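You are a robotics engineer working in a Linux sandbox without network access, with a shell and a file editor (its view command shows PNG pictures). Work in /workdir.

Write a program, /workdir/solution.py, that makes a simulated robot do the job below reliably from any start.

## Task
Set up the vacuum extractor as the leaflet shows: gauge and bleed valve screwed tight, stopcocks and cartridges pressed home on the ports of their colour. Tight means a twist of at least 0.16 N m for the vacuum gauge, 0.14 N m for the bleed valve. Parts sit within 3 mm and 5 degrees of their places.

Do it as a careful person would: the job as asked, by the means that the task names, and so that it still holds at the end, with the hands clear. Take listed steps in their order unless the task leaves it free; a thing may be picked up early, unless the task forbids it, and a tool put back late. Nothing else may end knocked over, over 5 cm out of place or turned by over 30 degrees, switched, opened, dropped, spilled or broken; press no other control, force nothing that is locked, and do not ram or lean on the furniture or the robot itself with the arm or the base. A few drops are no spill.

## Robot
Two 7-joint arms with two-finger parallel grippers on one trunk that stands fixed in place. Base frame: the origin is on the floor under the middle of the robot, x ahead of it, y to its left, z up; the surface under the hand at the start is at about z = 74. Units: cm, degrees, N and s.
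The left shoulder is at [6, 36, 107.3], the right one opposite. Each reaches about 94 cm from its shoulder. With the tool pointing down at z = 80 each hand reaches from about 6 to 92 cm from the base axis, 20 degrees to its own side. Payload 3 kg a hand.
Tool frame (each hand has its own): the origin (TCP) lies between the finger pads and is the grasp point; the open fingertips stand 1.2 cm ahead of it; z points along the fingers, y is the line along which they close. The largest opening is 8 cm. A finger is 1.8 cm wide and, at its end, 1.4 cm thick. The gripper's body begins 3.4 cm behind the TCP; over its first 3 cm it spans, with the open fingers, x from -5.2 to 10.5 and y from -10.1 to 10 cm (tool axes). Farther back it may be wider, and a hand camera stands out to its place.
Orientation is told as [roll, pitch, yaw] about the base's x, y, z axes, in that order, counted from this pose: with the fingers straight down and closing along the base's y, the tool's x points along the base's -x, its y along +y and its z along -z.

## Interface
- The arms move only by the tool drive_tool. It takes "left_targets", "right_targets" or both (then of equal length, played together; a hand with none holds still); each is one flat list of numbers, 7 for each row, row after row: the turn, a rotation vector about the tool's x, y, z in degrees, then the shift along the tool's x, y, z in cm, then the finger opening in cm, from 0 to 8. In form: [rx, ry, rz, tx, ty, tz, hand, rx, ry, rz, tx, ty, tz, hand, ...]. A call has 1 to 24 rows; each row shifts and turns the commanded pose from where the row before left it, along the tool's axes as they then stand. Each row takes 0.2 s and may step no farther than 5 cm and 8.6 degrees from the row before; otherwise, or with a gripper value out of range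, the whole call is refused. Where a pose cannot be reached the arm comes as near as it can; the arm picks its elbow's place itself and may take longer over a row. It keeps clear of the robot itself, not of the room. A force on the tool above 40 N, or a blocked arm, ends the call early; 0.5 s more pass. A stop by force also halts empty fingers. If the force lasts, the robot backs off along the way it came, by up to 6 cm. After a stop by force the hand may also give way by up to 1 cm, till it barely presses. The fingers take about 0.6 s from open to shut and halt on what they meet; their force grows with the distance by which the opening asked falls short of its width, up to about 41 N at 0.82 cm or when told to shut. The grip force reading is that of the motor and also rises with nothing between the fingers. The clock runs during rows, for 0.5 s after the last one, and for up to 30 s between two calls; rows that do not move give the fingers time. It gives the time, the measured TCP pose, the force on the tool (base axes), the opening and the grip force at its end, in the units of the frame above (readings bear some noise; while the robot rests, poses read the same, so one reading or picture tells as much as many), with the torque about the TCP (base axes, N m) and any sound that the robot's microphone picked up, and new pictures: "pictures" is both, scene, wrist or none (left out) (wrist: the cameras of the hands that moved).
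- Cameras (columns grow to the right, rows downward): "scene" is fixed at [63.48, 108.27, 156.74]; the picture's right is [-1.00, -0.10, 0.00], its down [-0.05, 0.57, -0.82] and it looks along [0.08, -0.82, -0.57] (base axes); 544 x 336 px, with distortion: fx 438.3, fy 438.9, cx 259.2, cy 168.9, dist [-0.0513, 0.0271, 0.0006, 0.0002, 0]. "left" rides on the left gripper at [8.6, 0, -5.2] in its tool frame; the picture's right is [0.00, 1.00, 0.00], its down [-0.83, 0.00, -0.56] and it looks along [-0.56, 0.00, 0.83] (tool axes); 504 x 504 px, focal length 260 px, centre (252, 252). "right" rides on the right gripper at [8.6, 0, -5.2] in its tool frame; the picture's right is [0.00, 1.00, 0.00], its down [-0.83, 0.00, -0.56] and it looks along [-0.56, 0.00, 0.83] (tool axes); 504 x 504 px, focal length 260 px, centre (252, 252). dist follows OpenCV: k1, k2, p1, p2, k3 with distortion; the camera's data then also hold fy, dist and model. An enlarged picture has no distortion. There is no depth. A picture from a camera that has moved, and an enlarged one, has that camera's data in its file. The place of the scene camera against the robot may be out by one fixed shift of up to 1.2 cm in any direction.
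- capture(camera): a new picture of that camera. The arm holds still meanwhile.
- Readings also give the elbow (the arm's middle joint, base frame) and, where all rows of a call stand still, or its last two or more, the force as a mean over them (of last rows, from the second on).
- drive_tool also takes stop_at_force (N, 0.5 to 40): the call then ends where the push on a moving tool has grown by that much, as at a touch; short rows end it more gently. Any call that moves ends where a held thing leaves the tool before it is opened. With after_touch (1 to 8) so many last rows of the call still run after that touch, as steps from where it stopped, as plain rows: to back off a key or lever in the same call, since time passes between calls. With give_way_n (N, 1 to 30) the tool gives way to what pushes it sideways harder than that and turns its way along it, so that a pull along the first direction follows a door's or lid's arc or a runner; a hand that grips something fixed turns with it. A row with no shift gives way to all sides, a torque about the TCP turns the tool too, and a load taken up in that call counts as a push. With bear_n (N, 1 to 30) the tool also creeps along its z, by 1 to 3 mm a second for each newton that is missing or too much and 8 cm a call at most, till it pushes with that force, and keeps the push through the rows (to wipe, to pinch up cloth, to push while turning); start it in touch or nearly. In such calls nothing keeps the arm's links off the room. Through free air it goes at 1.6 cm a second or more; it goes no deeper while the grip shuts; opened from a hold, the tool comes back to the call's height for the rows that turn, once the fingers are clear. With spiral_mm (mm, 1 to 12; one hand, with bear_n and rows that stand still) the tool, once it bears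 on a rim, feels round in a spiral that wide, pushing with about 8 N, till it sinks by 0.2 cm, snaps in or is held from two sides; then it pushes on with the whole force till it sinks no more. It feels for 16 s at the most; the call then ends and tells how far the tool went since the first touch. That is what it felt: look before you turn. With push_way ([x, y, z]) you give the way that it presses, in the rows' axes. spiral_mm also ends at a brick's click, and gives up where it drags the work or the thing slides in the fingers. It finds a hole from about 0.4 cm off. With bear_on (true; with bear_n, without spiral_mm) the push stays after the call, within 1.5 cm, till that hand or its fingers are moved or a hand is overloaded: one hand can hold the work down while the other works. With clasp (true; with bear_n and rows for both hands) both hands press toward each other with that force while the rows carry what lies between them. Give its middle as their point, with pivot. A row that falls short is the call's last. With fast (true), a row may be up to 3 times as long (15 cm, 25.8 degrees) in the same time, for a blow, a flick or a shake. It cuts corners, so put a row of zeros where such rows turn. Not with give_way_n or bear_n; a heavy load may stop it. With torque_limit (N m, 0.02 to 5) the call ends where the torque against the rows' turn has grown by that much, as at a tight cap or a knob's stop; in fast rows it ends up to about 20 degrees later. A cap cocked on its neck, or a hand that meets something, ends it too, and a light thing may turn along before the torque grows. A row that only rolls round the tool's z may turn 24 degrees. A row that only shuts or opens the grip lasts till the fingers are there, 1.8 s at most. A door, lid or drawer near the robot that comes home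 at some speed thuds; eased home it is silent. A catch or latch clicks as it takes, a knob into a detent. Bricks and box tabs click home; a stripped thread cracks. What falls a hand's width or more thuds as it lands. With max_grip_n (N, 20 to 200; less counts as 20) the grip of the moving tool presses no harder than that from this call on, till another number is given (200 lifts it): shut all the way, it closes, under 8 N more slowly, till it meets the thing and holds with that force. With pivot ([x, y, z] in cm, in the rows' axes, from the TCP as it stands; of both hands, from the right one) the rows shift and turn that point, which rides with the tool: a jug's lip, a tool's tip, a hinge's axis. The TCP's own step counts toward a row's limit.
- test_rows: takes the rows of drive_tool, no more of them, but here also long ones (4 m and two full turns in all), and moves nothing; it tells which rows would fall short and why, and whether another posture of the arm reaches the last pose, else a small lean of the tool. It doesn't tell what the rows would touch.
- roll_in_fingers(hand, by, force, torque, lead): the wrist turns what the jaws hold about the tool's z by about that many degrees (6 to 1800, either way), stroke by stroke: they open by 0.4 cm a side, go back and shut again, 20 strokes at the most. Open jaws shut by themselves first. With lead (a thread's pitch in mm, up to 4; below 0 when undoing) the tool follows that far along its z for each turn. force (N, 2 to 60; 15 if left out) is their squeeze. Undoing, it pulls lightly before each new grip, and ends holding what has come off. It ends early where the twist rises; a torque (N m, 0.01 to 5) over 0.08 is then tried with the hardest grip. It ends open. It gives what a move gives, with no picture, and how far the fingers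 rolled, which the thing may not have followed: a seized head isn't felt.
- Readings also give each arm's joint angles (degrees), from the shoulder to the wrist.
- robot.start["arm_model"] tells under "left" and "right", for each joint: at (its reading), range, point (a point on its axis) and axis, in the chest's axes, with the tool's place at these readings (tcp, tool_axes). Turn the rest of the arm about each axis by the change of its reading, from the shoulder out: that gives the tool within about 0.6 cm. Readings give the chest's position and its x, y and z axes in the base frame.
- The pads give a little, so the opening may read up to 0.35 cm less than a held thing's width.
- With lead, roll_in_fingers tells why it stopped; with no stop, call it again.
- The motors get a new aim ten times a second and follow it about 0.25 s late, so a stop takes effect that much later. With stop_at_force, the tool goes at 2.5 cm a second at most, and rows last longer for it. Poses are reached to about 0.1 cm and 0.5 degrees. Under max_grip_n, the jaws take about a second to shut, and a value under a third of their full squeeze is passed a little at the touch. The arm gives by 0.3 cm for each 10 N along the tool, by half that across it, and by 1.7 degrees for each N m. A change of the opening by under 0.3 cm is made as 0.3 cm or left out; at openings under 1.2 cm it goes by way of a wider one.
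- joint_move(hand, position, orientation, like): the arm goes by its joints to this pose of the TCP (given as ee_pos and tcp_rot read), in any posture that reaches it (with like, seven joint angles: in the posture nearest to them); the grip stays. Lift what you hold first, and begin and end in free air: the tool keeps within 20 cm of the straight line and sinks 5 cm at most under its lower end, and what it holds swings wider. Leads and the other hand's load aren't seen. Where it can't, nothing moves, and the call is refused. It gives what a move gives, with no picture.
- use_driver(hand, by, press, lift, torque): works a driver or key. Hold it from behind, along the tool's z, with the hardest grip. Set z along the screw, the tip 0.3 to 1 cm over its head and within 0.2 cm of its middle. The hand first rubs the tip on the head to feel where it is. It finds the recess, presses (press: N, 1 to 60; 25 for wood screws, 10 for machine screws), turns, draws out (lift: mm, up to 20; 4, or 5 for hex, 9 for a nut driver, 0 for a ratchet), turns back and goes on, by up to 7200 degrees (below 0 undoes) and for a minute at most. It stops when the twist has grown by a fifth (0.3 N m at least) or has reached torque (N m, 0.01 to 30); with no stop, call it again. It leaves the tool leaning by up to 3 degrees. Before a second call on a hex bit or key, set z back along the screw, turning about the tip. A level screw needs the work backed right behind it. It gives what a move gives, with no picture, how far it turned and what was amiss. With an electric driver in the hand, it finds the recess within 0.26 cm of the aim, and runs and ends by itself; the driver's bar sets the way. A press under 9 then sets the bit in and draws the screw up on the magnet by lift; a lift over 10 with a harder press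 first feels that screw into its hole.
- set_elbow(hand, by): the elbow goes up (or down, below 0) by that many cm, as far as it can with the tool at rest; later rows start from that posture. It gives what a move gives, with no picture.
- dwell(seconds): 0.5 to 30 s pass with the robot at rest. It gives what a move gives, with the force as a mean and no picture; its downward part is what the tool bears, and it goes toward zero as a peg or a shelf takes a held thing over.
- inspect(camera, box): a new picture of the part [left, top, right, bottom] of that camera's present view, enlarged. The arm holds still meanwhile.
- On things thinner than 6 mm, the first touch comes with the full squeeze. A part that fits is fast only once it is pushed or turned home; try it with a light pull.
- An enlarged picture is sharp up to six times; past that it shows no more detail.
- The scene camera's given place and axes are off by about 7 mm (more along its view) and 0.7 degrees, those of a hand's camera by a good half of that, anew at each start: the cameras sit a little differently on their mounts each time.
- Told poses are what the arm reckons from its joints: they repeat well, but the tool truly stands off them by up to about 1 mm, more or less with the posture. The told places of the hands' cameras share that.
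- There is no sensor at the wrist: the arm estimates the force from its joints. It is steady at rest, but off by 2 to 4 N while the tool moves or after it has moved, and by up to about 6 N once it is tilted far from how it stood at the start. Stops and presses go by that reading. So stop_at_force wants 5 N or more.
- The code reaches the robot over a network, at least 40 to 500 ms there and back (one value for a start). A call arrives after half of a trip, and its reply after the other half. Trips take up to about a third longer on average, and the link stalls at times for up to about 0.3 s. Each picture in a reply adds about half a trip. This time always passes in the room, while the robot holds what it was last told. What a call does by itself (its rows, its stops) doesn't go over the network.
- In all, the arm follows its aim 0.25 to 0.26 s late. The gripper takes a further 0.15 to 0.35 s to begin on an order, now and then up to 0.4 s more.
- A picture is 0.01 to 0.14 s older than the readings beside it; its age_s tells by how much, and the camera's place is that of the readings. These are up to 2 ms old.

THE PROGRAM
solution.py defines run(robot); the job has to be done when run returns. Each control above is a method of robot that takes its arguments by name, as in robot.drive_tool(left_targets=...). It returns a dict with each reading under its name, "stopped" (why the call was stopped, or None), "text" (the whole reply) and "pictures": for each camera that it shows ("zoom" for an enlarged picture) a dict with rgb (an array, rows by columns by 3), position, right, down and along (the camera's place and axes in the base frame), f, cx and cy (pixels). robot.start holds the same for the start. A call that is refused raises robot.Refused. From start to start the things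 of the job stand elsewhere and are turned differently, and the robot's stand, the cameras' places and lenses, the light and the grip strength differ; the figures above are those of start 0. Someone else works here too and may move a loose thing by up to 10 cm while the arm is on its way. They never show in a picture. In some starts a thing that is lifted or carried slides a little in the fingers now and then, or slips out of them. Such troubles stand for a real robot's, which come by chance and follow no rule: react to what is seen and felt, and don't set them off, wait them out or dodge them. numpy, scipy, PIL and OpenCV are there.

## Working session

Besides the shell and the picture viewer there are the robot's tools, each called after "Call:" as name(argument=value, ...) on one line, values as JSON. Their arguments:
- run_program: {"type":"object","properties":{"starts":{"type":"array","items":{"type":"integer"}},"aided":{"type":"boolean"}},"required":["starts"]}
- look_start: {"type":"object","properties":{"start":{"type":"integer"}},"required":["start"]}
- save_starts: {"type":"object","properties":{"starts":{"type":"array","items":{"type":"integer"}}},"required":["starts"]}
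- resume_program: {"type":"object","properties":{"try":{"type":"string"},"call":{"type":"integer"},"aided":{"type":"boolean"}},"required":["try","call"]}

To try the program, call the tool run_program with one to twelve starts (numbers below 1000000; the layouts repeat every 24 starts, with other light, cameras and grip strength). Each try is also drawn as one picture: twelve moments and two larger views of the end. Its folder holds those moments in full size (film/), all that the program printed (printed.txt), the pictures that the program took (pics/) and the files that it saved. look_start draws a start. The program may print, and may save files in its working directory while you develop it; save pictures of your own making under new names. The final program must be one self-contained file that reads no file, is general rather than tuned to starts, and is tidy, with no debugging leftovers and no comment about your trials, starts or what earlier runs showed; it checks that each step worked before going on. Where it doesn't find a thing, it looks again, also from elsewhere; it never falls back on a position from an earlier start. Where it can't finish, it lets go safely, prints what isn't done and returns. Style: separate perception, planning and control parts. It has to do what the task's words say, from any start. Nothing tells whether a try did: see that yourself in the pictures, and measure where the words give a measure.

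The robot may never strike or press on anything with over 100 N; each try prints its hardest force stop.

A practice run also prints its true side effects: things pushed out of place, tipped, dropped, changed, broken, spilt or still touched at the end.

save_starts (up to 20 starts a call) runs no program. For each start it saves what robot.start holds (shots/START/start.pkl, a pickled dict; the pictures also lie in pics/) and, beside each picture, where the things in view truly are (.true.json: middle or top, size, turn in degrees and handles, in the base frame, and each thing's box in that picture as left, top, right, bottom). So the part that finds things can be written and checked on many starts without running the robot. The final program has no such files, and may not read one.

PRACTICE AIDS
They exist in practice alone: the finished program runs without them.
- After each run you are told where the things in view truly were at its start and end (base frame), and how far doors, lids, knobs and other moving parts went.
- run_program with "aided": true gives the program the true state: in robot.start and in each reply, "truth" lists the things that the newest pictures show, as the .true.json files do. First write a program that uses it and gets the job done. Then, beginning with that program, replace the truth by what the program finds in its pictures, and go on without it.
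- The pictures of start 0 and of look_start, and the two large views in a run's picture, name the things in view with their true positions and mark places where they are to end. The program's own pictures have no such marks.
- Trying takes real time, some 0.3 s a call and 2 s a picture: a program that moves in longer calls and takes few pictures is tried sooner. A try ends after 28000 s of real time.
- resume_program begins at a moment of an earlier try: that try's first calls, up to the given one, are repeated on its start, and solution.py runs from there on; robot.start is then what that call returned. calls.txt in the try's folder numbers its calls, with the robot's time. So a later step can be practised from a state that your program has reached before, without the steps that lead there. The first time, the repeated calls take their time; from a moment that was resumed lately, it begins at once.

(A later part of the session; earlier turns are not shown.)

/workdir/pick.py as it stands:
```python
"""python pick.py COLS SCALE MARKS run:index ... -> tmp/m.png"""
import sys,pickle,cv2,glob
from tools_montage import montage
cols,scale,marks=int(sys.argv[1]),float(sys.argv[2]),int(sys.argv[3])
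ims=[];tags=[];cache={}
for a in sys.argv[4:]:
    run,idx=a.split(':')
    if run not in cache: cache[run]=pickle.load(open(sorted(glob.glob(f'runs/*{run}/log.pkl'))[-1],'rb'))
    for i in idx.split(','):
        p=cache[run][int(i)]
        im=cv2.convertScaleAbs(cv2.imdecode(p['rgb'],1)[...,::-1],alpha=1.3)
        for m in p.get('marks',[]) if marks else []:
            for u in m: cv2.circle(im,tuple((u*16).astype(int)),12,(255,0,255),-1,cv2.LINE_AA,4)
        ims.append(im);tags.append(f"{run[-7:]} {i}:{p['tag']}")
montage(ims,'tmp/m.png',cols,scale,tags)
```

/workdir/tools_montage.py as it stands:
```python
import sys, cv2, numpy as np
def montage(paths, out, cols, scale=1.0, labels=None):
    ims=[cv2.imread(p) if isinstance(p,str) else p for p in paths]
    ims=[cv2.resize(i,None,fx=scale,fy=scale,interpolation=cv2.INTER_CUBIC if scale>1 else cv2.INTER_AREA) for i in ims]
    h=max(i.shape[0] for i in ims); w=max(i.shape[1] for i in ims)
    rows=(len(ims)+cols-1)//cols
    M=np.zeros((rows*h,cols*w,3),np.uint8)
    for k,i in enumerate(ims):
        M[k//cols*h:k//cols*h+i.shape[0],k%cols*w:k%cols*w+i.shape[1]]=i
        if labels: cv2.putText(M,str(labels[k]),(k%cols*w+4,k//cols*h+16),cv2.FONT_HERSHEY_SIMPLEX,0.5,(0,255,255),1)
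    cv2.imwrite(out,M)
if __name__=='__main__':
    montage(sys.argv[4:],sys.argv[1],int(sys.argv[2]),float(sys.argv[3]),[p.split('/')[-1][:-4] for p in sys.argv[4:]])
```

```bash
cd /workdir && awk '/== rack/{f=1} /DROP/{f=0} f' runs/022_start25/log.txt | cut -c1-200 | head -14; awk '/measure_seated lid/{f=1} /DROP red/{f=0} f' runs/022_start41/log.txt | cut -c1-200; grep -A9 "DROP gauge" runs/022_start38/log.txt | cut -c1-200;  python pick.py 4 0.95 1 022_start25:10,11,12,13
```

```text
== rack call 30 t 83 real 93 cpu 29
  [9] locate rack 0.90 (60.92 23.84 74.01 | yaw -86.31 tilt 0.02) change [-0.01 -0.04  0.01] rot [0.   0.02 0.12]
  [10] measure rack 0.87 (60.90 23.86 74.00 | yaw -86.32 tilt 0.11) change [-0.02 -0.01 -0.01] rot [ 0.06 -0.07 -0.01]
  [11] locate tank 0.51 (79.02 7.17 73.98 | yaw -97.49 tilt 0.01) change [ 0.19 -0.07 -0.03] rot [-0.01  0.   -0.24]
  [12] measure_held rack 0.78 (78.97 7.10 87.69 | yaw -97.56 tilt 0.43) change [ 0.01 -0.06  0.04] rot [-0.06  0.49  0.04]
    drive {'stop_at_force': 8}  call 46 t 115.2 [79.1, 7.39, 94.91] [0.8, 2.4, -7.1] F [1.9, -2.1, 1.3] Tz -0.06 o 1.34 38.2 stopped in row 5 (left hand): the force on the tool changed by as much as w
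    inserted (-0.36 -0.35 11.67 | yaw -0.01 tilt 2.87) lean 3 yaw -7 o 1.34
the rack stopped 10.5 cm short of its seat
  [13] locate tank 0.51 (79.48 7.06 73.99 | yaw -97.75 tilt 0.02) change [0.05 0.47 0.01] rot [ 0.02 -0.   -0.25]
  [14] measure_held rack 0.75 (79.44 7.04 87.76 | yaw -97.57 tilt 0.27) change [ 0.08 -0.08 -0.05] rot [0.3  0.3  0.11]
    drive {'stop_at_force': 8}  call 55 t 131.7 [78.81, 7.22, 95.07] [-1.4, -4.8, -7.4] F [1.8, -0.6, 1.6] Tz 0.01 o 1.34 38.5 stopped in row 3 (left hand): the force on the tool changed by as much as
    inserted (0.17 -0.08 11.65 | yaw -0.35 tilt 3.86) lean 4 yaw -7 o 1.34
the rack stopped 10.7 cm short of its seat
  [15] locate tank 0.61 (78.98 7.18 73.98 | yaw -97.44 tilt 0.02) change [-0.05 -0.51 -0.01] rot [-0.04 -0.01  0.31]
  [43] measure_seated lid 0.84 (66.99 5.01 83.32 | yaw -71.18 tilt 0.20) change [-0.   -0.01  0.01] rot [-0.26 -0.01 -0.19]
  [44] locate fitting holder 0.77 (71.61 25.56 74.03 | yaw -95.65 tilt 0.02) change [-0.01 -0.05  0.02] rot [-0.    0.02 -0.35]
  [45] measure gauge 0.78 (71.88 28.54 74.64 | yaw -95.65 tilt 0.03) change [ 0.01 -0.02  0.02] rot [ 0.03 -0.04 -0.  ]
    drive {'stop_at_force': 7}  call 166 t 312.3 [72.31, 28.49, 80.48] [2.6, -0.1, -85.7] F [0.8, 1.7, 0.6] Tz -0.01 o 5.03 0.0 stopped in row 2 (left hand): the force on the tool changed by as much a
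the fingers met the gauge too early
  [46] locate fitting holder 0.76 (71.62 25.59 74.02 | yaw -95.85 tilt 0.01) change [-0.04  0.   -0.01] rot [-0.   -0.02 -0.2 ]
  [47] measure gauge 0.76 (71.89 28.54 74.65 | yaw -95.85 tilt 0.06) change [ 0.03 -0.01  0.02] rot [ 0.02 -0.02  0.  ]
    drive {'stop_at_force': 7}  call 172 t 318.9 [72.23, 28.53, 80.47] [2.6, -0.2, -85.7] F [0.2, 2.3, 0.0] Tz -0.02 o 5.03 0.1 stopped in row 2 (left hand): the force on the tool changed by as much a
the fingers met the gauge too early
  [48] locate fitting holder 0.73 (71.62 25.63 74.03 | yaw -95.91 tilt 0.04) change [-0.03 -0.    0.01] rot [ 0.   -0.04 -0.07]
  [49] measure gauge 0.77 (71.89 28.55 74.64 | yaw -95.91 tilt 0.03) change [ 0.02 -0.01 -0.02] rot [-0.01  0.1   0.  ]
    drive {'stop_at_force': 7}  call 178 t 325.4 [72.24, 28.58, 80.48] [2.5, -0.2, -86.2] F [-1.1, 2.3, 0.1] Tz 0.09 o 5.03 0.0 stopped in row 2 (left hand): the force on the tool changed by as much a
the fingers met the gauge too early
  [50] locate fitting holder 0.70 (71.64 25.61 74.06 | yaw -96.08 tilt 0.01) change [0.01 0.02 0.03] rot [ 0.02  0.03 -0.17]
  [51] measure valve 0.53 (71.31 22.57 74.65 | yaw -96.08 tilt 0.02) change [ 0.06 -0.01 -0.01] rot [-0.02  0.01 -0.  ]
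    drive {'stop_at_force': 7}  call 184 t 332.3 [71.59, 22.53, 80.5] [2.4, -0.3, -76.0] F [-1.3, 0.5, 2.1] Tz -0.02 o 3.61 0.1 stopped in row 2 (left hand): the force on the tool changed by as much a
the fingers met the valve too early
  [52] locate fitting holder 0.73 (71.66 25.61 74.04 | yaw -95.89 tilt 0.01) change [ 0.    0.02 -0.02] rot [-0.02  0.02  0.19]
  [53] measure valve 0.50 (71.35 22.57 74.62 | yaw -95.89 tilt 0.04) change [-0.01  0.01 -0.01] rot [ 0.02  0.03 -0.  ]
    drive {'stop_at_force': 7}  call 190 t 338.9 [71.68, 22.54, 80.47] [2.1, -0.2, -85.7] F [0.4, 1.6, -0.7] Tz 0.11 o 3.61 0.0 stopped in row 2 (left hand): the force on the tool changed by as much a
the fingers met the valve too early
  [54] locate fitting holder 0.74 (71.65 25.65 74.04 | yaw -95.96 tilt 0.01) change [-0.04 -0.02  0.  ] rot [ 0.   -0.   -0.07]
  [55] measure valve 0.53 (71.33 22.55 74.62 | yaw -95.97 tilt 0.07) change [ 0.06  0.01 -0.  ] rot [ 0.02  0.03 -0.  ]
    drive {'stop_at_force': 7}  call 196 t 345.1 [71.65, 22.43, 80.44] [2.1, 0.2, -86.2] F [-0.3, 1.2, -0.1] Tz 0.0 o 3.61 0.1 stopped in row 2 (left hand): the force on the tool changed by as much as
the fingers met the valve too early
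  [56] locate stopcock holder 0.80 (74.24 -18.71 74.02 | yaw -94.00 tilt 0.03) change [-0.04 -0.03  0.02] rot [ 0.02 -0.01  0.01]
  [57] locate stopcock holder 0.80 (74.25 -18.65 74.01 | yaw -94.08 tilt 0.03) change [-0.05  0.01 -0.01] rot [ 0.01  0.03 -0.08]
  [58] measure red stopcock 0.85 (74.09 -20.92 74.65 | yaw -93.89 tilt 0.10) change [ 0.02 -0.01  0.  ] rot [ 0.07 -0.    0.18]
DROP gauge k 4 at [74. 21. 90.] ('vacuum gauge', [-34.8, 25.4, 2.0], 26.0, 90)
  [47] locate fitting holder 0.34 (77.93 23.02 74.01 | yaw -113.53 tilt 0.04) change [0. 0. 0.] rot [0. 0. 0.]
  [48] search 0.59 (67.24 10.28 74.01 | yaw -120.45 tilt 0.00) next 0.59
the fitting holder has been moved
no room or reach to take the valve to its place
no room or reach to take the valve to its place
  [49] locate stopcock holder 0.82 (66.16 -18.45 74.00 | yaw -92.17 tilt 0.03) change [ 0.05 -0.01  0.  ] rot [ 0.02 -0.    0.15]
  [50] locate stopcock holder 0.78 (66.16 -18.46 74.04 | yaw -92.13 tilt 0.03) change [ 0.01 -0.    0.03] rot [-0.03  0.03  0.05]
  [51] measure red stopcock 0.89 (66.10 -20.74 74.66 | yaw -92.74 tilt 0.16) change [ 0.03  0.02 -0.  ] rot [-0.03  0.12 -0.61]
DROP red stopcock k 0 at [ 66. -21.  91.] ('red stopcock', [65.7, -20.6, 76.3], -88.0, 0)
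```

View /workdir/tmp/m.png

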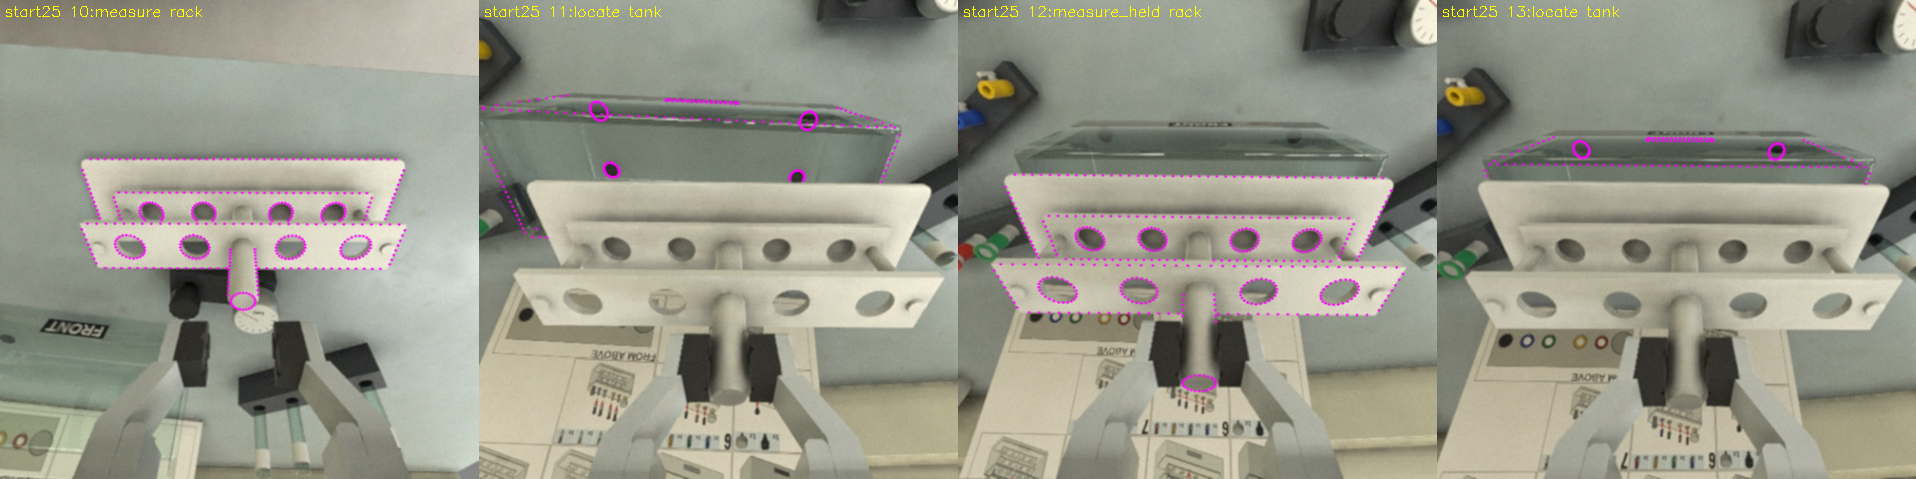

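```bash
cd /workdir && ls && wc -l src/*.py && cat src/1_geometry.py
```

```text
body.py
dev.py
devtail.py
exp.sh
fit0.py
lib0.py
m_all.py
m_all2.py
m_hand.py
m_lid.py
m_rack.py
m_side.py
pick.py
pics
refine.py
runs
shots
show.py
solution.py
src
st2py.py
start0
sub.py
t1.py
t_held.py
t_held2.py
t_plan.py
t_search.py
t_tank.py
tmp
tools_montage.py
truth.py
  400 src/1_geometry.py
  288 src/2_perception.py
  202 src/3_planning.py
   89 src/4_control.py
  372 src/5_job.py
 1351 total
"""Sets up the vacuum extractor in the leaflet's order.

Steps: tank, rack, four tubes, lid, gauge and bleed valve, stopcocks, cartridges.
Sections: geometry, models, perception, planning, control, job.
Units are cm, degrees, N and N m; a pose is a 4 x 4 matrix in the base frame.
"""
import itertools
from contextlib import suppress

import cv2
import numpy as np
from scipy.spatial.transform import Rotation


class Trouble(Exception):
    """A step did not go as it should."""


class Moved(Trouble):
    """A thing has been found at another place, so what was planned for it no longer holds."""


# ======================================================================
# Geometry
# ======================================================================

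def frame(x=0.0, y=0.0, z=0.0, yaw=0.0):
    pose = turn(0, 0, yaw)
    pose[:3, 3] = x, y, z
    return pose


def turn(rx, ry, rz):
    """The pose of a rotation vector."""
    pose = np.eye(4)
    pose[:3, :3] = Rotation.from_rotvec([rx, ry, rz], degrees=True).as_matrix()
    return pose


def rotvec(pose):
    return Rotation.from_matrix(pose[:3, :3]).as_rotvec(degrees=True)


def inv(pose):
    return np.linalg.inv(pose)


def apply(pose, points):
    return np.asarray(points, float) @ pose[:3, :3].T + pose[:3, 3]


def moved(pose, shift):
    """The pose shifted along the base axes."""
    return frame(*shift) @ pose


def raised(pose, height):
    return moved(pose, (0, 0, height))


def yaw_of(pose):
    return float(np.degrees(np.arctan2(pose[1, 0], pose[0, 0])))


def tilt_of(pose):
    return float(np.degrees(np.arccos(np.clip(pose[2, 2], -1, 1))))


def upright(pose):
    return frame(*pose[:3, 3], yaw_of(pose))


def wrap(angle):
    return (angle + 180) % 360 - 180


def apart(a, b):
    """Distance and angle between two poses."""
    step = inv(a) @ b
    return float(np.linalg.norm(step[:3, 3])), float(np.linalg.norm(rotvec(step)))


FINGERS_DOWN = np.diag([-1.0, 1.0, -1.0, 1.0])


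def tool_at(point, yaw=0.0, pitch=0.0):
    """A tool pose; with a pitch above 0 the fingers lean toward the camera's side."""
    return frame(*point, yaw) @ turn(0, pitch, 0) @ FINGERS_DOWN


# ======================================================================
# Models of the things
# ======================================================================

class Shape:
    """A rigid thing in its own frame: the edges it shows and the room it takes."""

    def __init__(self):
        self.points = np.zeros((0, 3))
        self.tangents = np.zeros((0, 3))
        self.pillars = []
        self.bowls = []
        self.solids = []

    def _edge(self, points, tangents):
        self.points = np.vstack([self.points, points])
        self.tangents = np.vstack([self.tangents, tangents])
        return self

    def ring(self, x, y, z, radius, count=24):
        angle = np.linspace(0, 2 * np.pi, count, endpoint=False)
        cos, sin, zero = np.cos(angle), np.sin(angle), np.zeros(count)
        return self._edge(np.c_[x + radius * cos, y + radius * sin, z + zero], np.c_[-sin, cos, zero])

    def line(self, start, end, spacing=0.5):
        start, span = np.array(start, float), np.subtract(end, start)
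        length = np.linalg.norm(span)
        count = max(2, round(length / spacing))
        share = (np.arange(count)[:, None] + 0.5) / count
        return self._edge(start + share * span, np.tile(span / length, (count, 1)))

    def rectangle(self, half_x, half_y, z, corner=0.2):
        for side in (-1, 1):
            self.line((corner - half_x, side * half_y, z), (half_x - corner, side * half_y, z))
            self.line((side * half_x, corner - half_y, z), (side * half_x, half_y - corner, z), 0.35)
        return self

    def pillar(self, x, y, radius, z0, z1):
        """The outline of an upright cylinder, which depends on where it is seen from."""
        self.pillars.append((x, y, radius, z0, z1))
        return self

    def bowl(self, x, y, z, radius):
        """The outline of a ball's lower half."""
        self.bowls.append((x, y, z, radius))
        return self

    def cylinder(self, x, y, radius, z0, z1, opaque=True):
        self.solids.append((True, np.array([x, y, (z0 + z1) / 2]),
                            np.array([radius, radius, (z1 - z0) / 2]), opaque))
        return self

    def box(self, low, high, opaque=True):
        self.solids.append((False, np.add(low, high) / 2, np.abs(np.subtract(high, low)) / 2, opaque))
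        return self

    def joined(self, parts):
        """A new shape: this one with upright parts, given as (shape, (x, y, z))."""
        whole = Shape()
        for shape, (x, y, z) in [(self, (0, 0, 0)), *parts]:
            whole._edge(shape.points + (x, y, z), shape.tangents)
            whole.pillars += [(px + x, py + y, r, z0 + z, z1 + z) for px, py, r, z0, z1 in shape.pillars]
            whole.solids += [(kind, mid + (x, y, z), half, opaque) for kind, mid, half, opaque in shape.solids]
        return whole

    def edges(self, eye):
        """Points and tangents of the edges that the thing itself does not hide from the eye."""
        seen = Shape()._edge(self.points, self.tangents)
        for x, y, radius, z0, z1 in self.pillars:
            distance = np.hypot(eye[0] - x, eye[1] - y)
            if distance > 1.5 * radius:
                bearing = np.arctan2(eye[1] - y, eye[0] - x)
                for angle in bearing + np.arccos(radius / distance) * np.array([-1, 1]):
                    px, py = x + radius * np.cos(angle), y + radius * np.sin(angle)
                    seen.line((px, py, z0), (px, py, z1), 0.15 if z1 - z0 < 3 else 0.3)
        for *middle, radius in self.bowls:
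            facing = Rotation.align_vectors([eye - middle], [(0, 0, 1)])[0]
            rim = Shape().ring(0, 0, radius ** 2 / np.linalg.norm(eye - middle), radius, 32)
            points, tangents = facing.apply(rim.points), facing.apply(rim.tangents)
            seen._edge(middle + points[points[:, 2] < 0], tangents[points[:, 2] < 0])
        shown = ~self.hides(seen.points, eye, -0.03)
        return seen.points[shown], seen.tangents[shown]

    def hides(self, points, eye, margin):
        """Which of the points lie behind the opaque solids, grown by the margin."""
        ray = eye - points
        ray[np.abs(ray) < 1e-9] = 1e-9
        hidden = np.zeros(len(points), bool)
        for is_round, middle, half, opaque in self.solids:
            if not opaque:
                continue
            start, size = points - middle, half + margin
            first, second = (-size - start) / ray, (size - start) / ray
            enter, leave = np.minimum(first, second).max(1), np.maximum(first, second).min(1)
            if is_round:
                a, b = (ray[:, :2] ** 2).sum(1), (ray[:, :2] * start[:, :2]).sum(1)
                root = np.sqrt(np.maximum(b * b - a * ((start[:, :2] ** 2).sum(1) - size[0] ** 2), 0))
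                enter, leave = np.maximum(enter, (-b - root) / a), np.minimum(leave, (root - b) / a)
            hidden |= np.maximum(enter, 0) < np.minimum(leave, 1)
        return hidden

    @property
    def bounds(self):
        middles, halves = (np.array([solid[k] for solid in self.solids]) for k in (1, 2))
        return (middles - halves).min(0), (middles + halves).max(0)

    @property
    def corners(self):
        return np.array(list(itertools.product(*zip(*self.bounds))))

    def distance(self, points):
        """The least distance of the points from the solids; below 0 inside them."""
        least = np.inf
        for is_round, middle, half, _ in self.solids:
            out = np.abs(points - middle) - half
            if is_round:
                out = np.c_[np.linalg.norm((points - middle)[:, :2], axis=1) - half[0], out[:, 2]]
            gap = np.linalg.norm(np.maximum(out, 0), axis=1) + np.minimum(out.max(1), 0)
            least = min(least, gap.min())
        return least

    def skin(self, spacing=0.5):
        """Points spread over the surface of the solids."""
        skin = []
        for is_round, middle, half, _ in self.solids:
            axes = [np.linspace(-h, h, int(np.ceil(2 * h / spacing)) + 1) for h in half]
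            grid = np.stack(np.meshgrid(*axes), -1).reshape(-1, 3)
            grid = grid[np.isclose(np.abs(grid), half).any(1)]
            if is_round:
                grid[:, :2] /= np.maximum(np.linalg.norm(grid[:, :2], axis=1) / half[0], 1)[:, None]
            skin.append(middle + grid)
        return np.vstack(skin)


BENCH = 74.0
# Long things lie along their own x and face their own -y; z = 0 is their foot.
PORTS = (-6.6, -2.8, 2.8, 6.6)
BOSSES = {"gauge": -10.4, "valve": 10.4}
SLOTS = (-6.75, -2.25, 2.25, 6.75)
COLOURS = ("red", "yellow", "green", "blue")
TANK_RIM = 11.7
TANK_FLOOR = 1.0
RACK_BASE = 0.4
RACK_SHELF = 6.0
LID_UNDERSIDE = 2.4
LID_TOP = 3.4
SOCKET_TOP = 4.4
BOSS_TOP = 5.2
STOPCOCK_FOOT = 3.65
CARTRIDGE_FOOT = 6.25
STEM = 1.05
# The width of each thing where it is gripped, and the opening with which the fingers pass over it.
WIDTH = {"tank": 0.6, "rack": 1.4, "lid": 6.9, "tube": 1.6, "gauge": 4.0, "valve": 2.6, "stopcock": 1.2,
         "cartridge": 1.55}
OPENING = {"tank": 2.4, "rack": 2.5, "lid": 7.9, "tube": 2.5, "gauge": 5.0, "valve": 3.6, "stopcock": 2.1,
           "cartridge": 3.0}


def feet_shape():
    """The tank's feet, which show more sharply than its glass."""
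    shape = Shape()
    for x, y in itertools.product((-10, 10), (-2.8, 2.8)):
        shape.ring(x, y, 0.1, 0.795, 32)
    return shape


def tank_shape():
    shape = feet_shape().rectangle(12.15, 4.16, 11.57)
    for x, y in itertools.product((-1, 1), repeat=2):
        shape.line((12.1 * x, 4.1 * y, 0.5), (12.1 * x, 4.1 * y, 11), 1.0)
    for side in (-1, 1):
        shape.line((-3, -4.2, 2.25 + 0.67 * side), (3, -4.2, 2.25 + 0.67 * side), 0.4)
        shape.line((3 * side, -4.2, 1.6), (3 * side, -4.2, 2.9), 0.3)
        shape.box((-12.2, 3.6 * side, 0), (12.2, 4.2 * side, TANK_RIM), False)
        shape.box((11.6 * side, -4.2, 0), (12.2 * side, 4.2, TANK_RIM), False)
    return shape.box((-12.2, -4.2, 0), (12.2, 4.2, TANK_FLOOR), False)


def rack_shape():
    shape = Shape().rectangle(11.455, 3.47, 0.34, 0.6).box((-11.45, -3.47, 0), (11.45, 3.47, 0.34))
    for z in (1.79, RACK_SHELF):
        shape.rectangle(9.0, 1.6, z).box((-9, -1.6, z - 0.4), (9, 1.6, z))
        for x in PORTS:
            shape.ring(x, 0, z, 0.848)
    shape.ring(0, 0, 10.1, 0.55).pillar(0, 0, 0.7, 6.1, 9.9)
    return shape.cylinder(0, 0, 0.7, 0, 10.05)


def lid_shape():
    shape = Shape().rectangle(12.18, 4.195, 3.27).rectangle(12.18, 4.195, 2.55)
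    shape.box((-12.18, -4.195, 2.55), (12.18, 4.195, 3.27))
    for x in PORTS:
        shape.ring(x, 0, 3.43, 1.187, 40).ring(x, 0, SOCKET_TOP, 0.652)
        shape.cylinder(x, 0, 0.65, LID_TOP, SOCKET_TOP)
    for x in BOSSES.values():
        shape.ring(x, 0, BOSS_TOP, 1.095, 32).ring(x, 0, BOSS_TOP, 0.62).ring(x, 0, LID_TOP, 1.1, 32)
        shape.pillar(x, 0, 1.095, LID_TOP, BOSS_TOP).cylinder(x, 0, 1.095, LID_TOP - 0.1, BOSS_TOP)
    for x, y in itertools.product((-11.1, 11.1), (-3.15, 3.15)):
        shape.cylinder(x, y, 0.4, 0, LID_UNDERSIDE)
    return shape


def tube_shape():
    shape = Shape().ring(0, 0, 7.34, 0.82, 32).ring(0, 0, 8.94, 0.82, 32).ring(0, 0, 9.66, 0.8)
    shape.pillar(0, 0, 0.82, 7.34, 8.94).pillar(0, 0, 0.8, 0.8, 7.3).bowl(0, 0, 0.47, 0.8)
    return shape.cylinder(0, 0, 0.82, 7.34, 8.94).cylinder(0, 0, 0.8, 0, 9.7, False)


def gauge_shape():
    shape = Shape().ring(0, 0, 3.9, 1.8, 64).pillar(0, 0, 1.99, 1.9, 3.75).ring(0, 0, 1.85, 1.98, 48)
    shape.pillar(0, 0, 0.5, 0.2, STEM).ring(0, 0, 0.17, 0.5)
    return shape.cylinder(0, 0, 1.99, 1.8, 3.85).cylinder(0, 0, 0.75, STEM, 1.8).cylinder(0, 0, 0.5, 0, STEM)


def valve_shape():
    shape = Shape().ring(0, 0, 3.67, 1.22, 48).pillar(0, 0, 1.283, 2.15, 3.55).ring(0, 0, 2.13, 1.274, 32)
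    shape.pillar(0, 0, 0.496, 0.2, STEM).ring(0, 0, 0.1, 0.5).ring(0, 0, 1.14, 0.8)
    return shape.cylinder(0, 0, 1.25, 2.05, 3.66).cylinder(0, 0, 0.8, STEM, 2.05).cylinder(0, 0, 0.49, 0, STEM)


def stopcock_shape():
    shape = Shape().ring(0, 0, 3.49, 0.622, 32).ring(0, 0, 3.49, 0.323, 16).ring(0, 0, 0.864, 0.622, 32)
    shape.pillar(0, 0, 0.62, 0.9, 3.4).ring(0, 0, 0.05, 0.177, 16).pillar(0, 0, 0.184, 0.1, 0.7)
    for side in (-1, 1):
        shape.line((0.163 * side, -1.38, 1.1), (0.163 * side, -1.38, 2.65), 0.2)
        shape.line((0.163 * side, -1.03, 2.1), (0.163 * side, -1.03, 2.65), 0.2)
        for z in (1.01, 2.72):
            shape.line((0.163 * side, -1.32, z), (0.163 * side, -1.07, z), 0.1)
    shape.cylinder(0, 0, 0.615, 0.8, 3.49).cylinder(0, 0, 0.18, 0, 0.8)
    return shape.box((-0.17, -1.38, 1.01), (0.17, -1.03, 2.72)).box((-0.28, -1.0, 1.35), (0.28, -0.5, 1.95))


def cartridge_shape():
    shape = Shape().ring(0, 0, 7.4, 1.046, 40).ring(0, 0, 7.4, 0.655).ring(0, 0, 7.21, 1.054, 32)
    shape.ring(0, 0, 4.82, 0.794, 32).ring(0, 0, 6.61, 0.804, 32).ring(0, 0, 1.17, 0.77).ring(0, 0, 0.06, 0.18, 16)
    shape.pillar(0, 0, 0.794, 4.82, 6.6).pillar(0, 0, 0.77, 1.2, 4.8).pillar(0, 0, 0.185, 0.1, 0.7)
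    return shape.cylinder(0, 0, 0.77, 1.1, 7.2).cylinder(0, 0, 1.045, 7.2, 7.4).cylinder(0, 0, 0.18, 0, 1.1)


def holder_shape(half_x, half_y, height):
    shape = Shape().rectangle(half_x, half_y, height).rectangle(half_x, half_y, 0.02)
    return shape.box((-half_x, -half_y, -0.5), (half_x, half_y, height))


def hand_shape(opening):
    """The gripper in its tool frame."""
    shape = Shape().box((-1.9, -10, -6), (1.9, 10, -3.45)).box((-2.6, -10.2, -12), (2.6, 10.2, -6))
    shape.box((-5.2, -1.7, -8.5), (-2.5, 1.7, -4.5)).box((6.9, -1.5, -8.5), (11.2, 1.5, -4.2), False)
    shape.cylinder(0, 0, 4.6, -24, -11, False)
    for side in (-1, 1):
        for half_x, inner, outer, z0, z1 in ((0.9, 0, 1.42, -0.6, 1.17), (0.95, 0.85, 1.75, -1.1, -0.6),
                                             (1.0, 1.1, 2.15, -1.7, -1.1), (1.05, 1.05, 2.55, -3.45, -1.7)):
            shape.box((-half_x, side * (opening / 2 + inner), z0), (half_x, side * (opening / 2 + outer), z1))
    return shape


SHAPES = {"tank": tank_shape(), "rack": rack_shape(), "lid": lid_shape(), "tube": tube_shape(),
          "gauge": gauge_shape(), "valve": valve_shape(), "stopcock": stopcock_shape(),
          "cartridge": cartridge_shape(),
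          "tube holder": holder_shape(8.8, 2.06, 3.42), "fitting holder": holder_shape(4.75, 1.75, 1.65),
          "stopcock holder": holder_shape(8.22, 1.48, 1.4), "cartridge holder": holder_shape(8.78, 2.03, 3.6)}

# What each holder is delivered with: kind, and the place of its foot.
STOCK = {"tube holder": [("tube", (x, 0, 0.5)) for x in SLOTS],
         "fitting holder": [("gauge", (-3, 0, 0.6)), ("valve", (3, 0, 0.6))],
         "stopcock holder": [("stopcock", (x, 0, 0.63)) for x in SLOTS],
         "cartridge holder": [("cartridge", (x, 0, 0.52)) for x in SLOTS]}


class Thing:
    """A thing with its place; it rides with its carrier (a thing or an arm), if it has one."""

    def __init__(self, kind, pose, carrier=None):
        self.kind, self.shape, self.colour, self.fitted = kind, SHAPES[kind], None, False
        self.carrier, self.local, self.load = None, pose, []
        self.put(pose, carrier)

    def __str__(self):
        return f"{self.colour} {self.kind}" if self.colour else self.kind

    @property
    def pose(self):
        return self.local if self.carrier is None else self.carrier.pose @ self.local

    @pose.setter
    def pose(self, pose):
        self.local = pose if self.carrier is None else inv(self.carrier.pose) @ pose

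    def put(self, pose, carrier):
        if self.carrier is not None:
            self.carrier.load.remove(self)
        if carrier is not None:
            carrier.load.append(self)
        self.carrier = carrier
        self.pose = pose

    @property
    def root(self):
        """The thing that stands on the bench and bears this one."""
        return self.carrier.root if isinstance(self.carrier, Thing) else self

    @property
    def family(self):
        """The thing and all that rides with it."""
        return [self] + [thing for part in self.load for thing in part.family]

    @property
    def whole(self):
        """The shape with all that rides with it."""
        return self.shape.joined([(part.whole, part.local[:3, 3]) for part in self.load])
```

```bash
cd /workdir && cat src/2_perception.py
```

```text
# ======================================================================
# Perception
# ======================================================================

class View:
    """A picture with its camera, and the things known to stand in the way."""

    def __init__(self, picture, correction, screens=()):
        self.rgb = picture["rgb"]
        self.smooth = cv2.GaussianBlur(self.rgb.astype(np.float32), (0, 0), 0.8)
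        self.told = camera_pose(picture)
        self.pose = self.told @ correction
        self.focal = picture["f"]
        self.centre = np.array([picture["cx"], picture["cy"]]) - 0.5
        self.size = np.array(self.rgb.shape[1::-1])
        self.screens = list(screens)
        self.fields = {}

    @property
    def eye(self):
        return self.pose[:3, 3]

    def project(self, points):
        local = (points - self.eye) @ self.pose[:3, :3]
        return self.centre + self.focal * local[..., :2] / np.maximum(local[..., 2:], 0.1)

    def normals(self, points, tangents):
        along = self.project(points + 0.01 * tangents) - self.project(points)
        along /= np.linalg.norm(along, axis=-1, keepdims=True) + 1e-12
        return np.stack([-along[..., 1], along[..., 0]], -1)

    def scale(self, point):
        """Pixels per cm at a point."""
        return self.focal / max(1.0, (point - self.eye) @ self.pose[:3, 2])

    def shows(self, points):
        pixels = self.project(points)
        shown = ((pixels > 3) & (pixels < self.size - 4)).all(1)
        for shape, pose in self.screens:
            back = inv(pose)
            shown &= ~shape.hides(apply(back, points), apply(back, self.eye), 0.04)
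        return shown

    def edges(self, shape, pose):
        """The edge points of a shape that show in this picture, with their tangents."""
        points, tangents = shape.edges(apply(inv(pose), self.eye))
        points, tangents = apply(pose, points), tangents @ pose[:3, :3].T
        shown = self.shows(points)
        return points[shown], tangents[shown]

    def field(self, blur=0.0):
        """Edge directions as doubled angles; the length saturates at 1 with the contrast."""
        if not self.fields:
            gx, gy = (cv2.Sobel(self.smooth, cv2.CV_32F, *order, scale=1 / 8) for order in ((1, 0), (0, 1)))
            field = np.dstack([(gx * gx - gy * gy).sum(2), (2 * gx * gy).sum(2)])
            power = np.linalg.norm(field, axis=2, keepdims=True)
            self.fields[0] = field / (power + max(6.0, 10 * float(np.median(power))))
        blur = round(2 * blur) / 2
        if blur not in self.fields:
            self.fields[blur] = cv2.GaussianBlur(self.fields[0], (0, 0), blur)
        return self.fields[blur]

    def colours(self, points):
        """The colours at those of the points that show."""
        pixels = np.rint(self.project(points[self.shows(points)])).astype(int)
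        return self.smooth[pixels[:, 1], pixels[:, 0]]


def camera_pose(picture):
    pose = frame(*picture["position"])
    axes = np.column_stack([picture["right"], picture["down"], picture["along"]])
    pose[:3, :3] = Rotation.from_matrix(axes).as_matrix()
    return pose


def sweep(view, shape, pose, shifts, blur, most=160):
    """How well the picture's edges agree with the shape, for each shift of its pose."""
    points, tangents = view.edges(shape, pose)
    if len(points) < 8:
        return np.zeros(len(shifts))
    some = np.unique(np.linspace(0, len(points) - 1, most).astype(int))
    points, tangents = points[some], tangents[some]
    axes = view.pose[:3, :3]
    local, offsets = np.float32((points - view.eye) @ axes), np.float32(shifts @ axes)
    zoom = np.float32(view.focal) / np.maximum(offsets[:, 2:] + local[:, 2], np.float32(0.1))
    u, v = ((offsets[:, k:k + 1] + local[:, k]) * zoom + np.float32(view.centre[k]) for k in (0, 1))
    seen = cv2.remap(view.field(blur), u, v, cv2.INTER_LINEAR).reshape(len(shifts), -1)
    return seen @ np.float32(doubled(view.normals(points, tangents))).ravel() / len(points)


def doubled(directions):
    return np.c_[directions[:, 0] ** 2 - directions[:, 1] ** 2, 2 * directions.prod(1)]


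def candidates(view, shape, poses, spans, steps, count=1, axes=np.eye(3)):
    """Those of the poses, each shifted along the axes within the spans, that agree best with the picture."""
    steps = np.broadcast_to(steps, len(spans))
    ranges = (np.arange(-limit, limit + 1) for limit in np.rint(spans / steps))
    grid = np.stack(np.meshgrid(*ranges), -1).reshape(-1, len(spans))
    shifts = grid * steps @ axes[:len(spans)]
    blur = 0.45 * steps[0] * view.scale(apply(poses[0], shape.points.mean(0)))
    scores = np.array([sweep(view, shape, pose, shifts, blur) for pose in poses])
    found = []
    for _ in range(count):
        row, column = np.unravel_index(scores.argmax(), scores.shape)
        found.append(moved(poses[row], shifts[column]))
        alike = [apart(pose, poses[row])[1] < 10 for pose in poses]
        scores[np.ix_(alike, np.linalg.norm(grid - grid[column], axis=1) < 2.5)] = -1
    return found


def spun(pose, angles):
    """The pose turned about the upright through its origin, by each of the angles."""
    return [frame(*pose[:3, 3], angle) @ frame(*-pose[:3, 3]) @ pose for angle in angles]


def edge_offsets(view, pixels, normals, reach):
    """Where the picture's edge lies along each normal (pixels), and its contrast."""
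    steps = np.arange(-reach - 1, reach + 1.01, 0.5)
    profile = 0
    for side in (-2, 0, 2):
        spots = pixels[:, None] + steps[:, None] * normals[:, None] + side * (normals[:, None, ::-1] * (-1, 1))
        profile = profile + cv2.remap(view.smooth, spots.astype(np.float32), None, cv2.INTER_CUBIC,
                                      borderMode=cv2.BORDER_REPLICATE) / 3
    slope = np.linalg.norm(profile[:, 2:] - profile[:, :-2], axis=2)
    before, middle, after, steps = slope[:, :-2], slope[:, 1:-1], slope[:, 2:], steps[2:-2]
    merit = np.where((middle >= before) & (middle > after), middle, 0) * np.exp(-(steps / reach) ** 2)
    best = (np.arange(len(pixels)), merit.argmax(1))
    bend = np.minimum(before[best] - 2 * middle[best] + after[best], -1e-6)
    offsets = steps[best[1]] + np.clip(0.25 * (before[best] - after[best]) / bend, -0.5, 0.5)
    return offsets, np.where(merit[best] > 0, middle[best], 0)


def edge_equations(view, shape, pose, reach, frames):
    """Weighted linear equations for the small motions, in the frames, that lay the shape on the picture."""
    points, tangents = view.edges(shape, pose)
    if len(points) == 0:
        return np.zeros((0, 6 * len(frames))), np.zeros(0)
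    normals = view.normals(points, tangents)
    offsets, contrast = edge_offsets(view, view.project(points), normals, reach)
    weight = np.sqrt(np.clip((contrast - 1.5) / 8, 0, 1) / (1 + (offsets / max(0.6, reach / 4)) ** 2))
    local = (points - view.eye) @ view.pose[:3, :3]
    pull = np.c_[normals, -(normals * local[:, :2]).sum(1) / local[:, 2]] * (view.focal / local[:, 2:])
    pull = pull @ view.pose[:3, :3].T
    columns = []
    for about in frames:
        columns += [pull @ about[:3, :3], np.cross(points - about[:3, 3], pull) @ about[:3, :3] * np.pi / 180]
    weight /= EDGE_NOISE
    return np.hstack(columns) * weight[:, None], offsets * weight


def twist(motion):
    return frame(*motion[:3]) @ turn(*motion[3:])


# The error of one edge point in pixels, allowing for neighbours that err alike.
EDGE_NOISE = 2.5
# How far a pose is trusted: along x, y, z and about x, y, z.
STANDING = (3, 3, 0.06, 0.1, 0.1, 20)
FREE = (3, 3, 1, 3, 3, 20)


def fit(views, shape, guess, trust, slack=0.25, about=None):
    """The pose that lays the shape's edges on the pictures', from a guess that is off by up to the slack."""
    about = upright(guess) if about is None else about
    prior = np.diag(1 / np.array(trust, float))
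    motion, pose = np.zeros(6), guess
    for share in (1, 1, 0.6, 0.6, 0.3, 0.3, 0.15, 0.1, 0, 0):
        blocks = [edge_equations(view, shape, pose, max(2.5, share * slack * view.scale(pose[:3, 3])),
                                 [about @ frame(*motion[:3])]) for view in views]
        matrix = np.vstack([block[0] for block in blocks] + [prior])
        wanted = np.concatenate([block[1] for block in blocks] + [-prior @ motion])
        motion = motion + np.linalg.lstsq(matrix, wanted, rcond=None)[0]
        pose = about @ twist(motion) @ inv(about) @ guess
    return pose


def agreement(views, shape, pose):
    """The share, roughly, of the shape's edges that the pictures bear out."""
    marks = []
    for view in views:
        points, tangents = view.edges(shape, pose)
        if len(points):
            seen = cv2.remap(view.field(), np.float32(view.project(points))[None], None, cv2.INTER_LINEAR)[0]
            marks.append((seen * doubled(view.normals(points, tangents))).sum(1))
    count = sum(map(len, marks))
    return float(np.concatenate(marks).sum() / max(count, 30)) if count else 0.0


def standing(pose):
    return frame(*pose[:2, 3], BENCH, yaw_of(pose))


def best_fit(view, shape, guesses, trust, slack, about=None):
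    """The agreement and the pose of the best fit; the first guess has the benefit of the doubt."""
    poses = [fit([view], shape, guess, trust, slack, about) for guess in guesses]
    marks = [agreement([view], shape, pose) for pose in poses]
    best = np.argmax(np.add(marks, 0.05 * (np.arange(len(marks)) == 0)))
    return marks[best], poses[best]


def fit_standing(view, shape, pose):
    """Agreement and pose of a thing that stands on the bench within about 2 cm of a pose."""
    pose = standing(pose)
    rough = candidates(view, shape, spun(pose, range(-5, 6)), (2, 2), 0.2)[0]
    return best_fit(view, shape, [pose, rough], STANDING, 0.25)


def fit_held(view, shape, pose, tool):
    """Agreement and pose of a part that may have slid and swung between the pads."""
    axes = (tool @ turn(0, -55, 0))[:3, [0, 2, 1]].T
    rocked = [tool @ turn(angle, 0, 0) @ inv(tool) @ pose for angle in (0, -1, 1, -2, 2)]
    swung = [tool @ turn(0, angle, 0) @ inv(tool) @ pose for angle in np.arange(-15, 15.1, 1.5)]
    near = candidates(view, shape, rocked, (0.25, 0.2, 0.2), (0.05, 0.2, 0.04), 2, axes)
    far = candidates(view, shape, swung, (1.4, 1.4, 0.15), (0.08, 0.2, 0.05), 8, axes)
    return best_fit(view, shape, [*near, pose, *far], (0.3, 0.08, 0.3, 1, 3, 1.5), 0.15, tool)


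def search_bench(view, shape, middle, spans):
    """Where on the bench a thing that faces the robot shows best: (agreement, pose), the best first."""
    found = []
    for rough in candidates(view, shape, spun(frame(*middle, BENCH), range(-170, -9, 4)), spans, 0.55, 12):
        near = candidates(view, shape, spun(rough, np.arange(-4, 4.1, 1.33)), (0.6, 0.6), 0.15)
        found.append(best_fit(view, shape, near, (3, 3, 0.2, 0.2, 0.2, 20), 0.3))
    return sorted(found, key=lambda entry: -entry[0])


def calibrate(groups, shape, poses):
    """The correction of a hand camera's mount, from groups of views of one standing thing.

    The views of a group differ only by a turn of the wrist. The poses are the thing's as each
    view shows it by the told mount. Gives the correction and the thing's pose.
    """
    views = [view for group in groups for view in group]
    seen = [inv(view.told) @ pose for view, pose in zip(views, poses)]
    corners = np.array(list(itertools.product((-8, 8), (-3, 3), (0, 6))), float)
    start = frame(*np.mean([pose[:2, 3] for pose in poses], 0), BENCH, yaw_of(poses[0]))
    trust = np.r_[[0.6] * 3, [0.6] * 3, 5, 5, 0.01, 0.1, 0.1, 20, ([0.04] * 3 + [0.06] * 3) * len(groups)]
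    values = np.zeros(len(trust))
    for reach in (None, None, 8, 5, 4, 3, 2.5, 2.5, 2.5):
        correction, pose = twist(values[:6]), start @ twist(values[6:12])
        matrix, wanted = [np.diag(1 / trust)], [-values / trust]
        for index, group in enumerate(groups):
            columns = np.r_[:12, 12 + 6 * index:18 + 6 * index]
            there = pose @ twist(values[columns[12:]])
            for view in group:
                view.pose = view.told @ correction
                frames = [view.pose, there, there]
                if reach is None:
                    shown = apply(view.pose @ seen[views.index(view)], corners)
                    block, error = point_equations(apply(there, corners), shown, frames)
                else:
                    block, error = edge_equations(view, shape, there, reach, frames)
                rows = np.zeros((len(error), len(values)))
                rows[:, columns] = block * np.repeat([-1, 1, 1], 6)
                matrix.append(rows)
                wanted.append(error)
        values = values + np.linalg.lstsq(np.vstack(matrix), np.concatenate(wanted), rcond=None)[0]
    return twist(values[:6]), start @ twist(values[6:12])


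def point_equations(points, targets, frames):
    """Linear equations for the small motions, in the frames, that bring points onto targets."""
    pull, spots = np.tile(np.eye(3), (len(points), 1)) / 0.15, np.repeat(points, 3, 0)
    columns = []
    for about in frames:
        columns += [pull @ about[:3, :3], np.cross(spots - about[:3, 3], pull) @ about[:3, :3] * np.pi / 180]
    return np.hstack(columns), (targets - points).ravel() / 0.15


HUES = {"red": 2, "yellow": 46, "green": 145, "blue": 225}


def colour_name(colours):
    """The name of the strong colour that most of the samples have, or None."""
    if len(colours) == 0:
        return None
    hsv = cv2.cvtColor(np.float32(colours)[None] / 255, cv2.COLOR_RGB2HSV)[0]
    strong = (hsv[:, 1] > 0.42) & (hsv[:, 2] > 0.1)
    votes = {name: np.mean(strong & (np.abs(wrap(hsv[:, 0] - hue)) < 25)) for name, hue in HUES.items()}
    name = max(votes, key=votes.get)
    return name if votes[name] > 0.4 else None


def ring_colour(view, pose, x, z, radius):
    return colour_name(view.colours(apply(pose, Shape().ring(x, 0, z, radius).points)))
```

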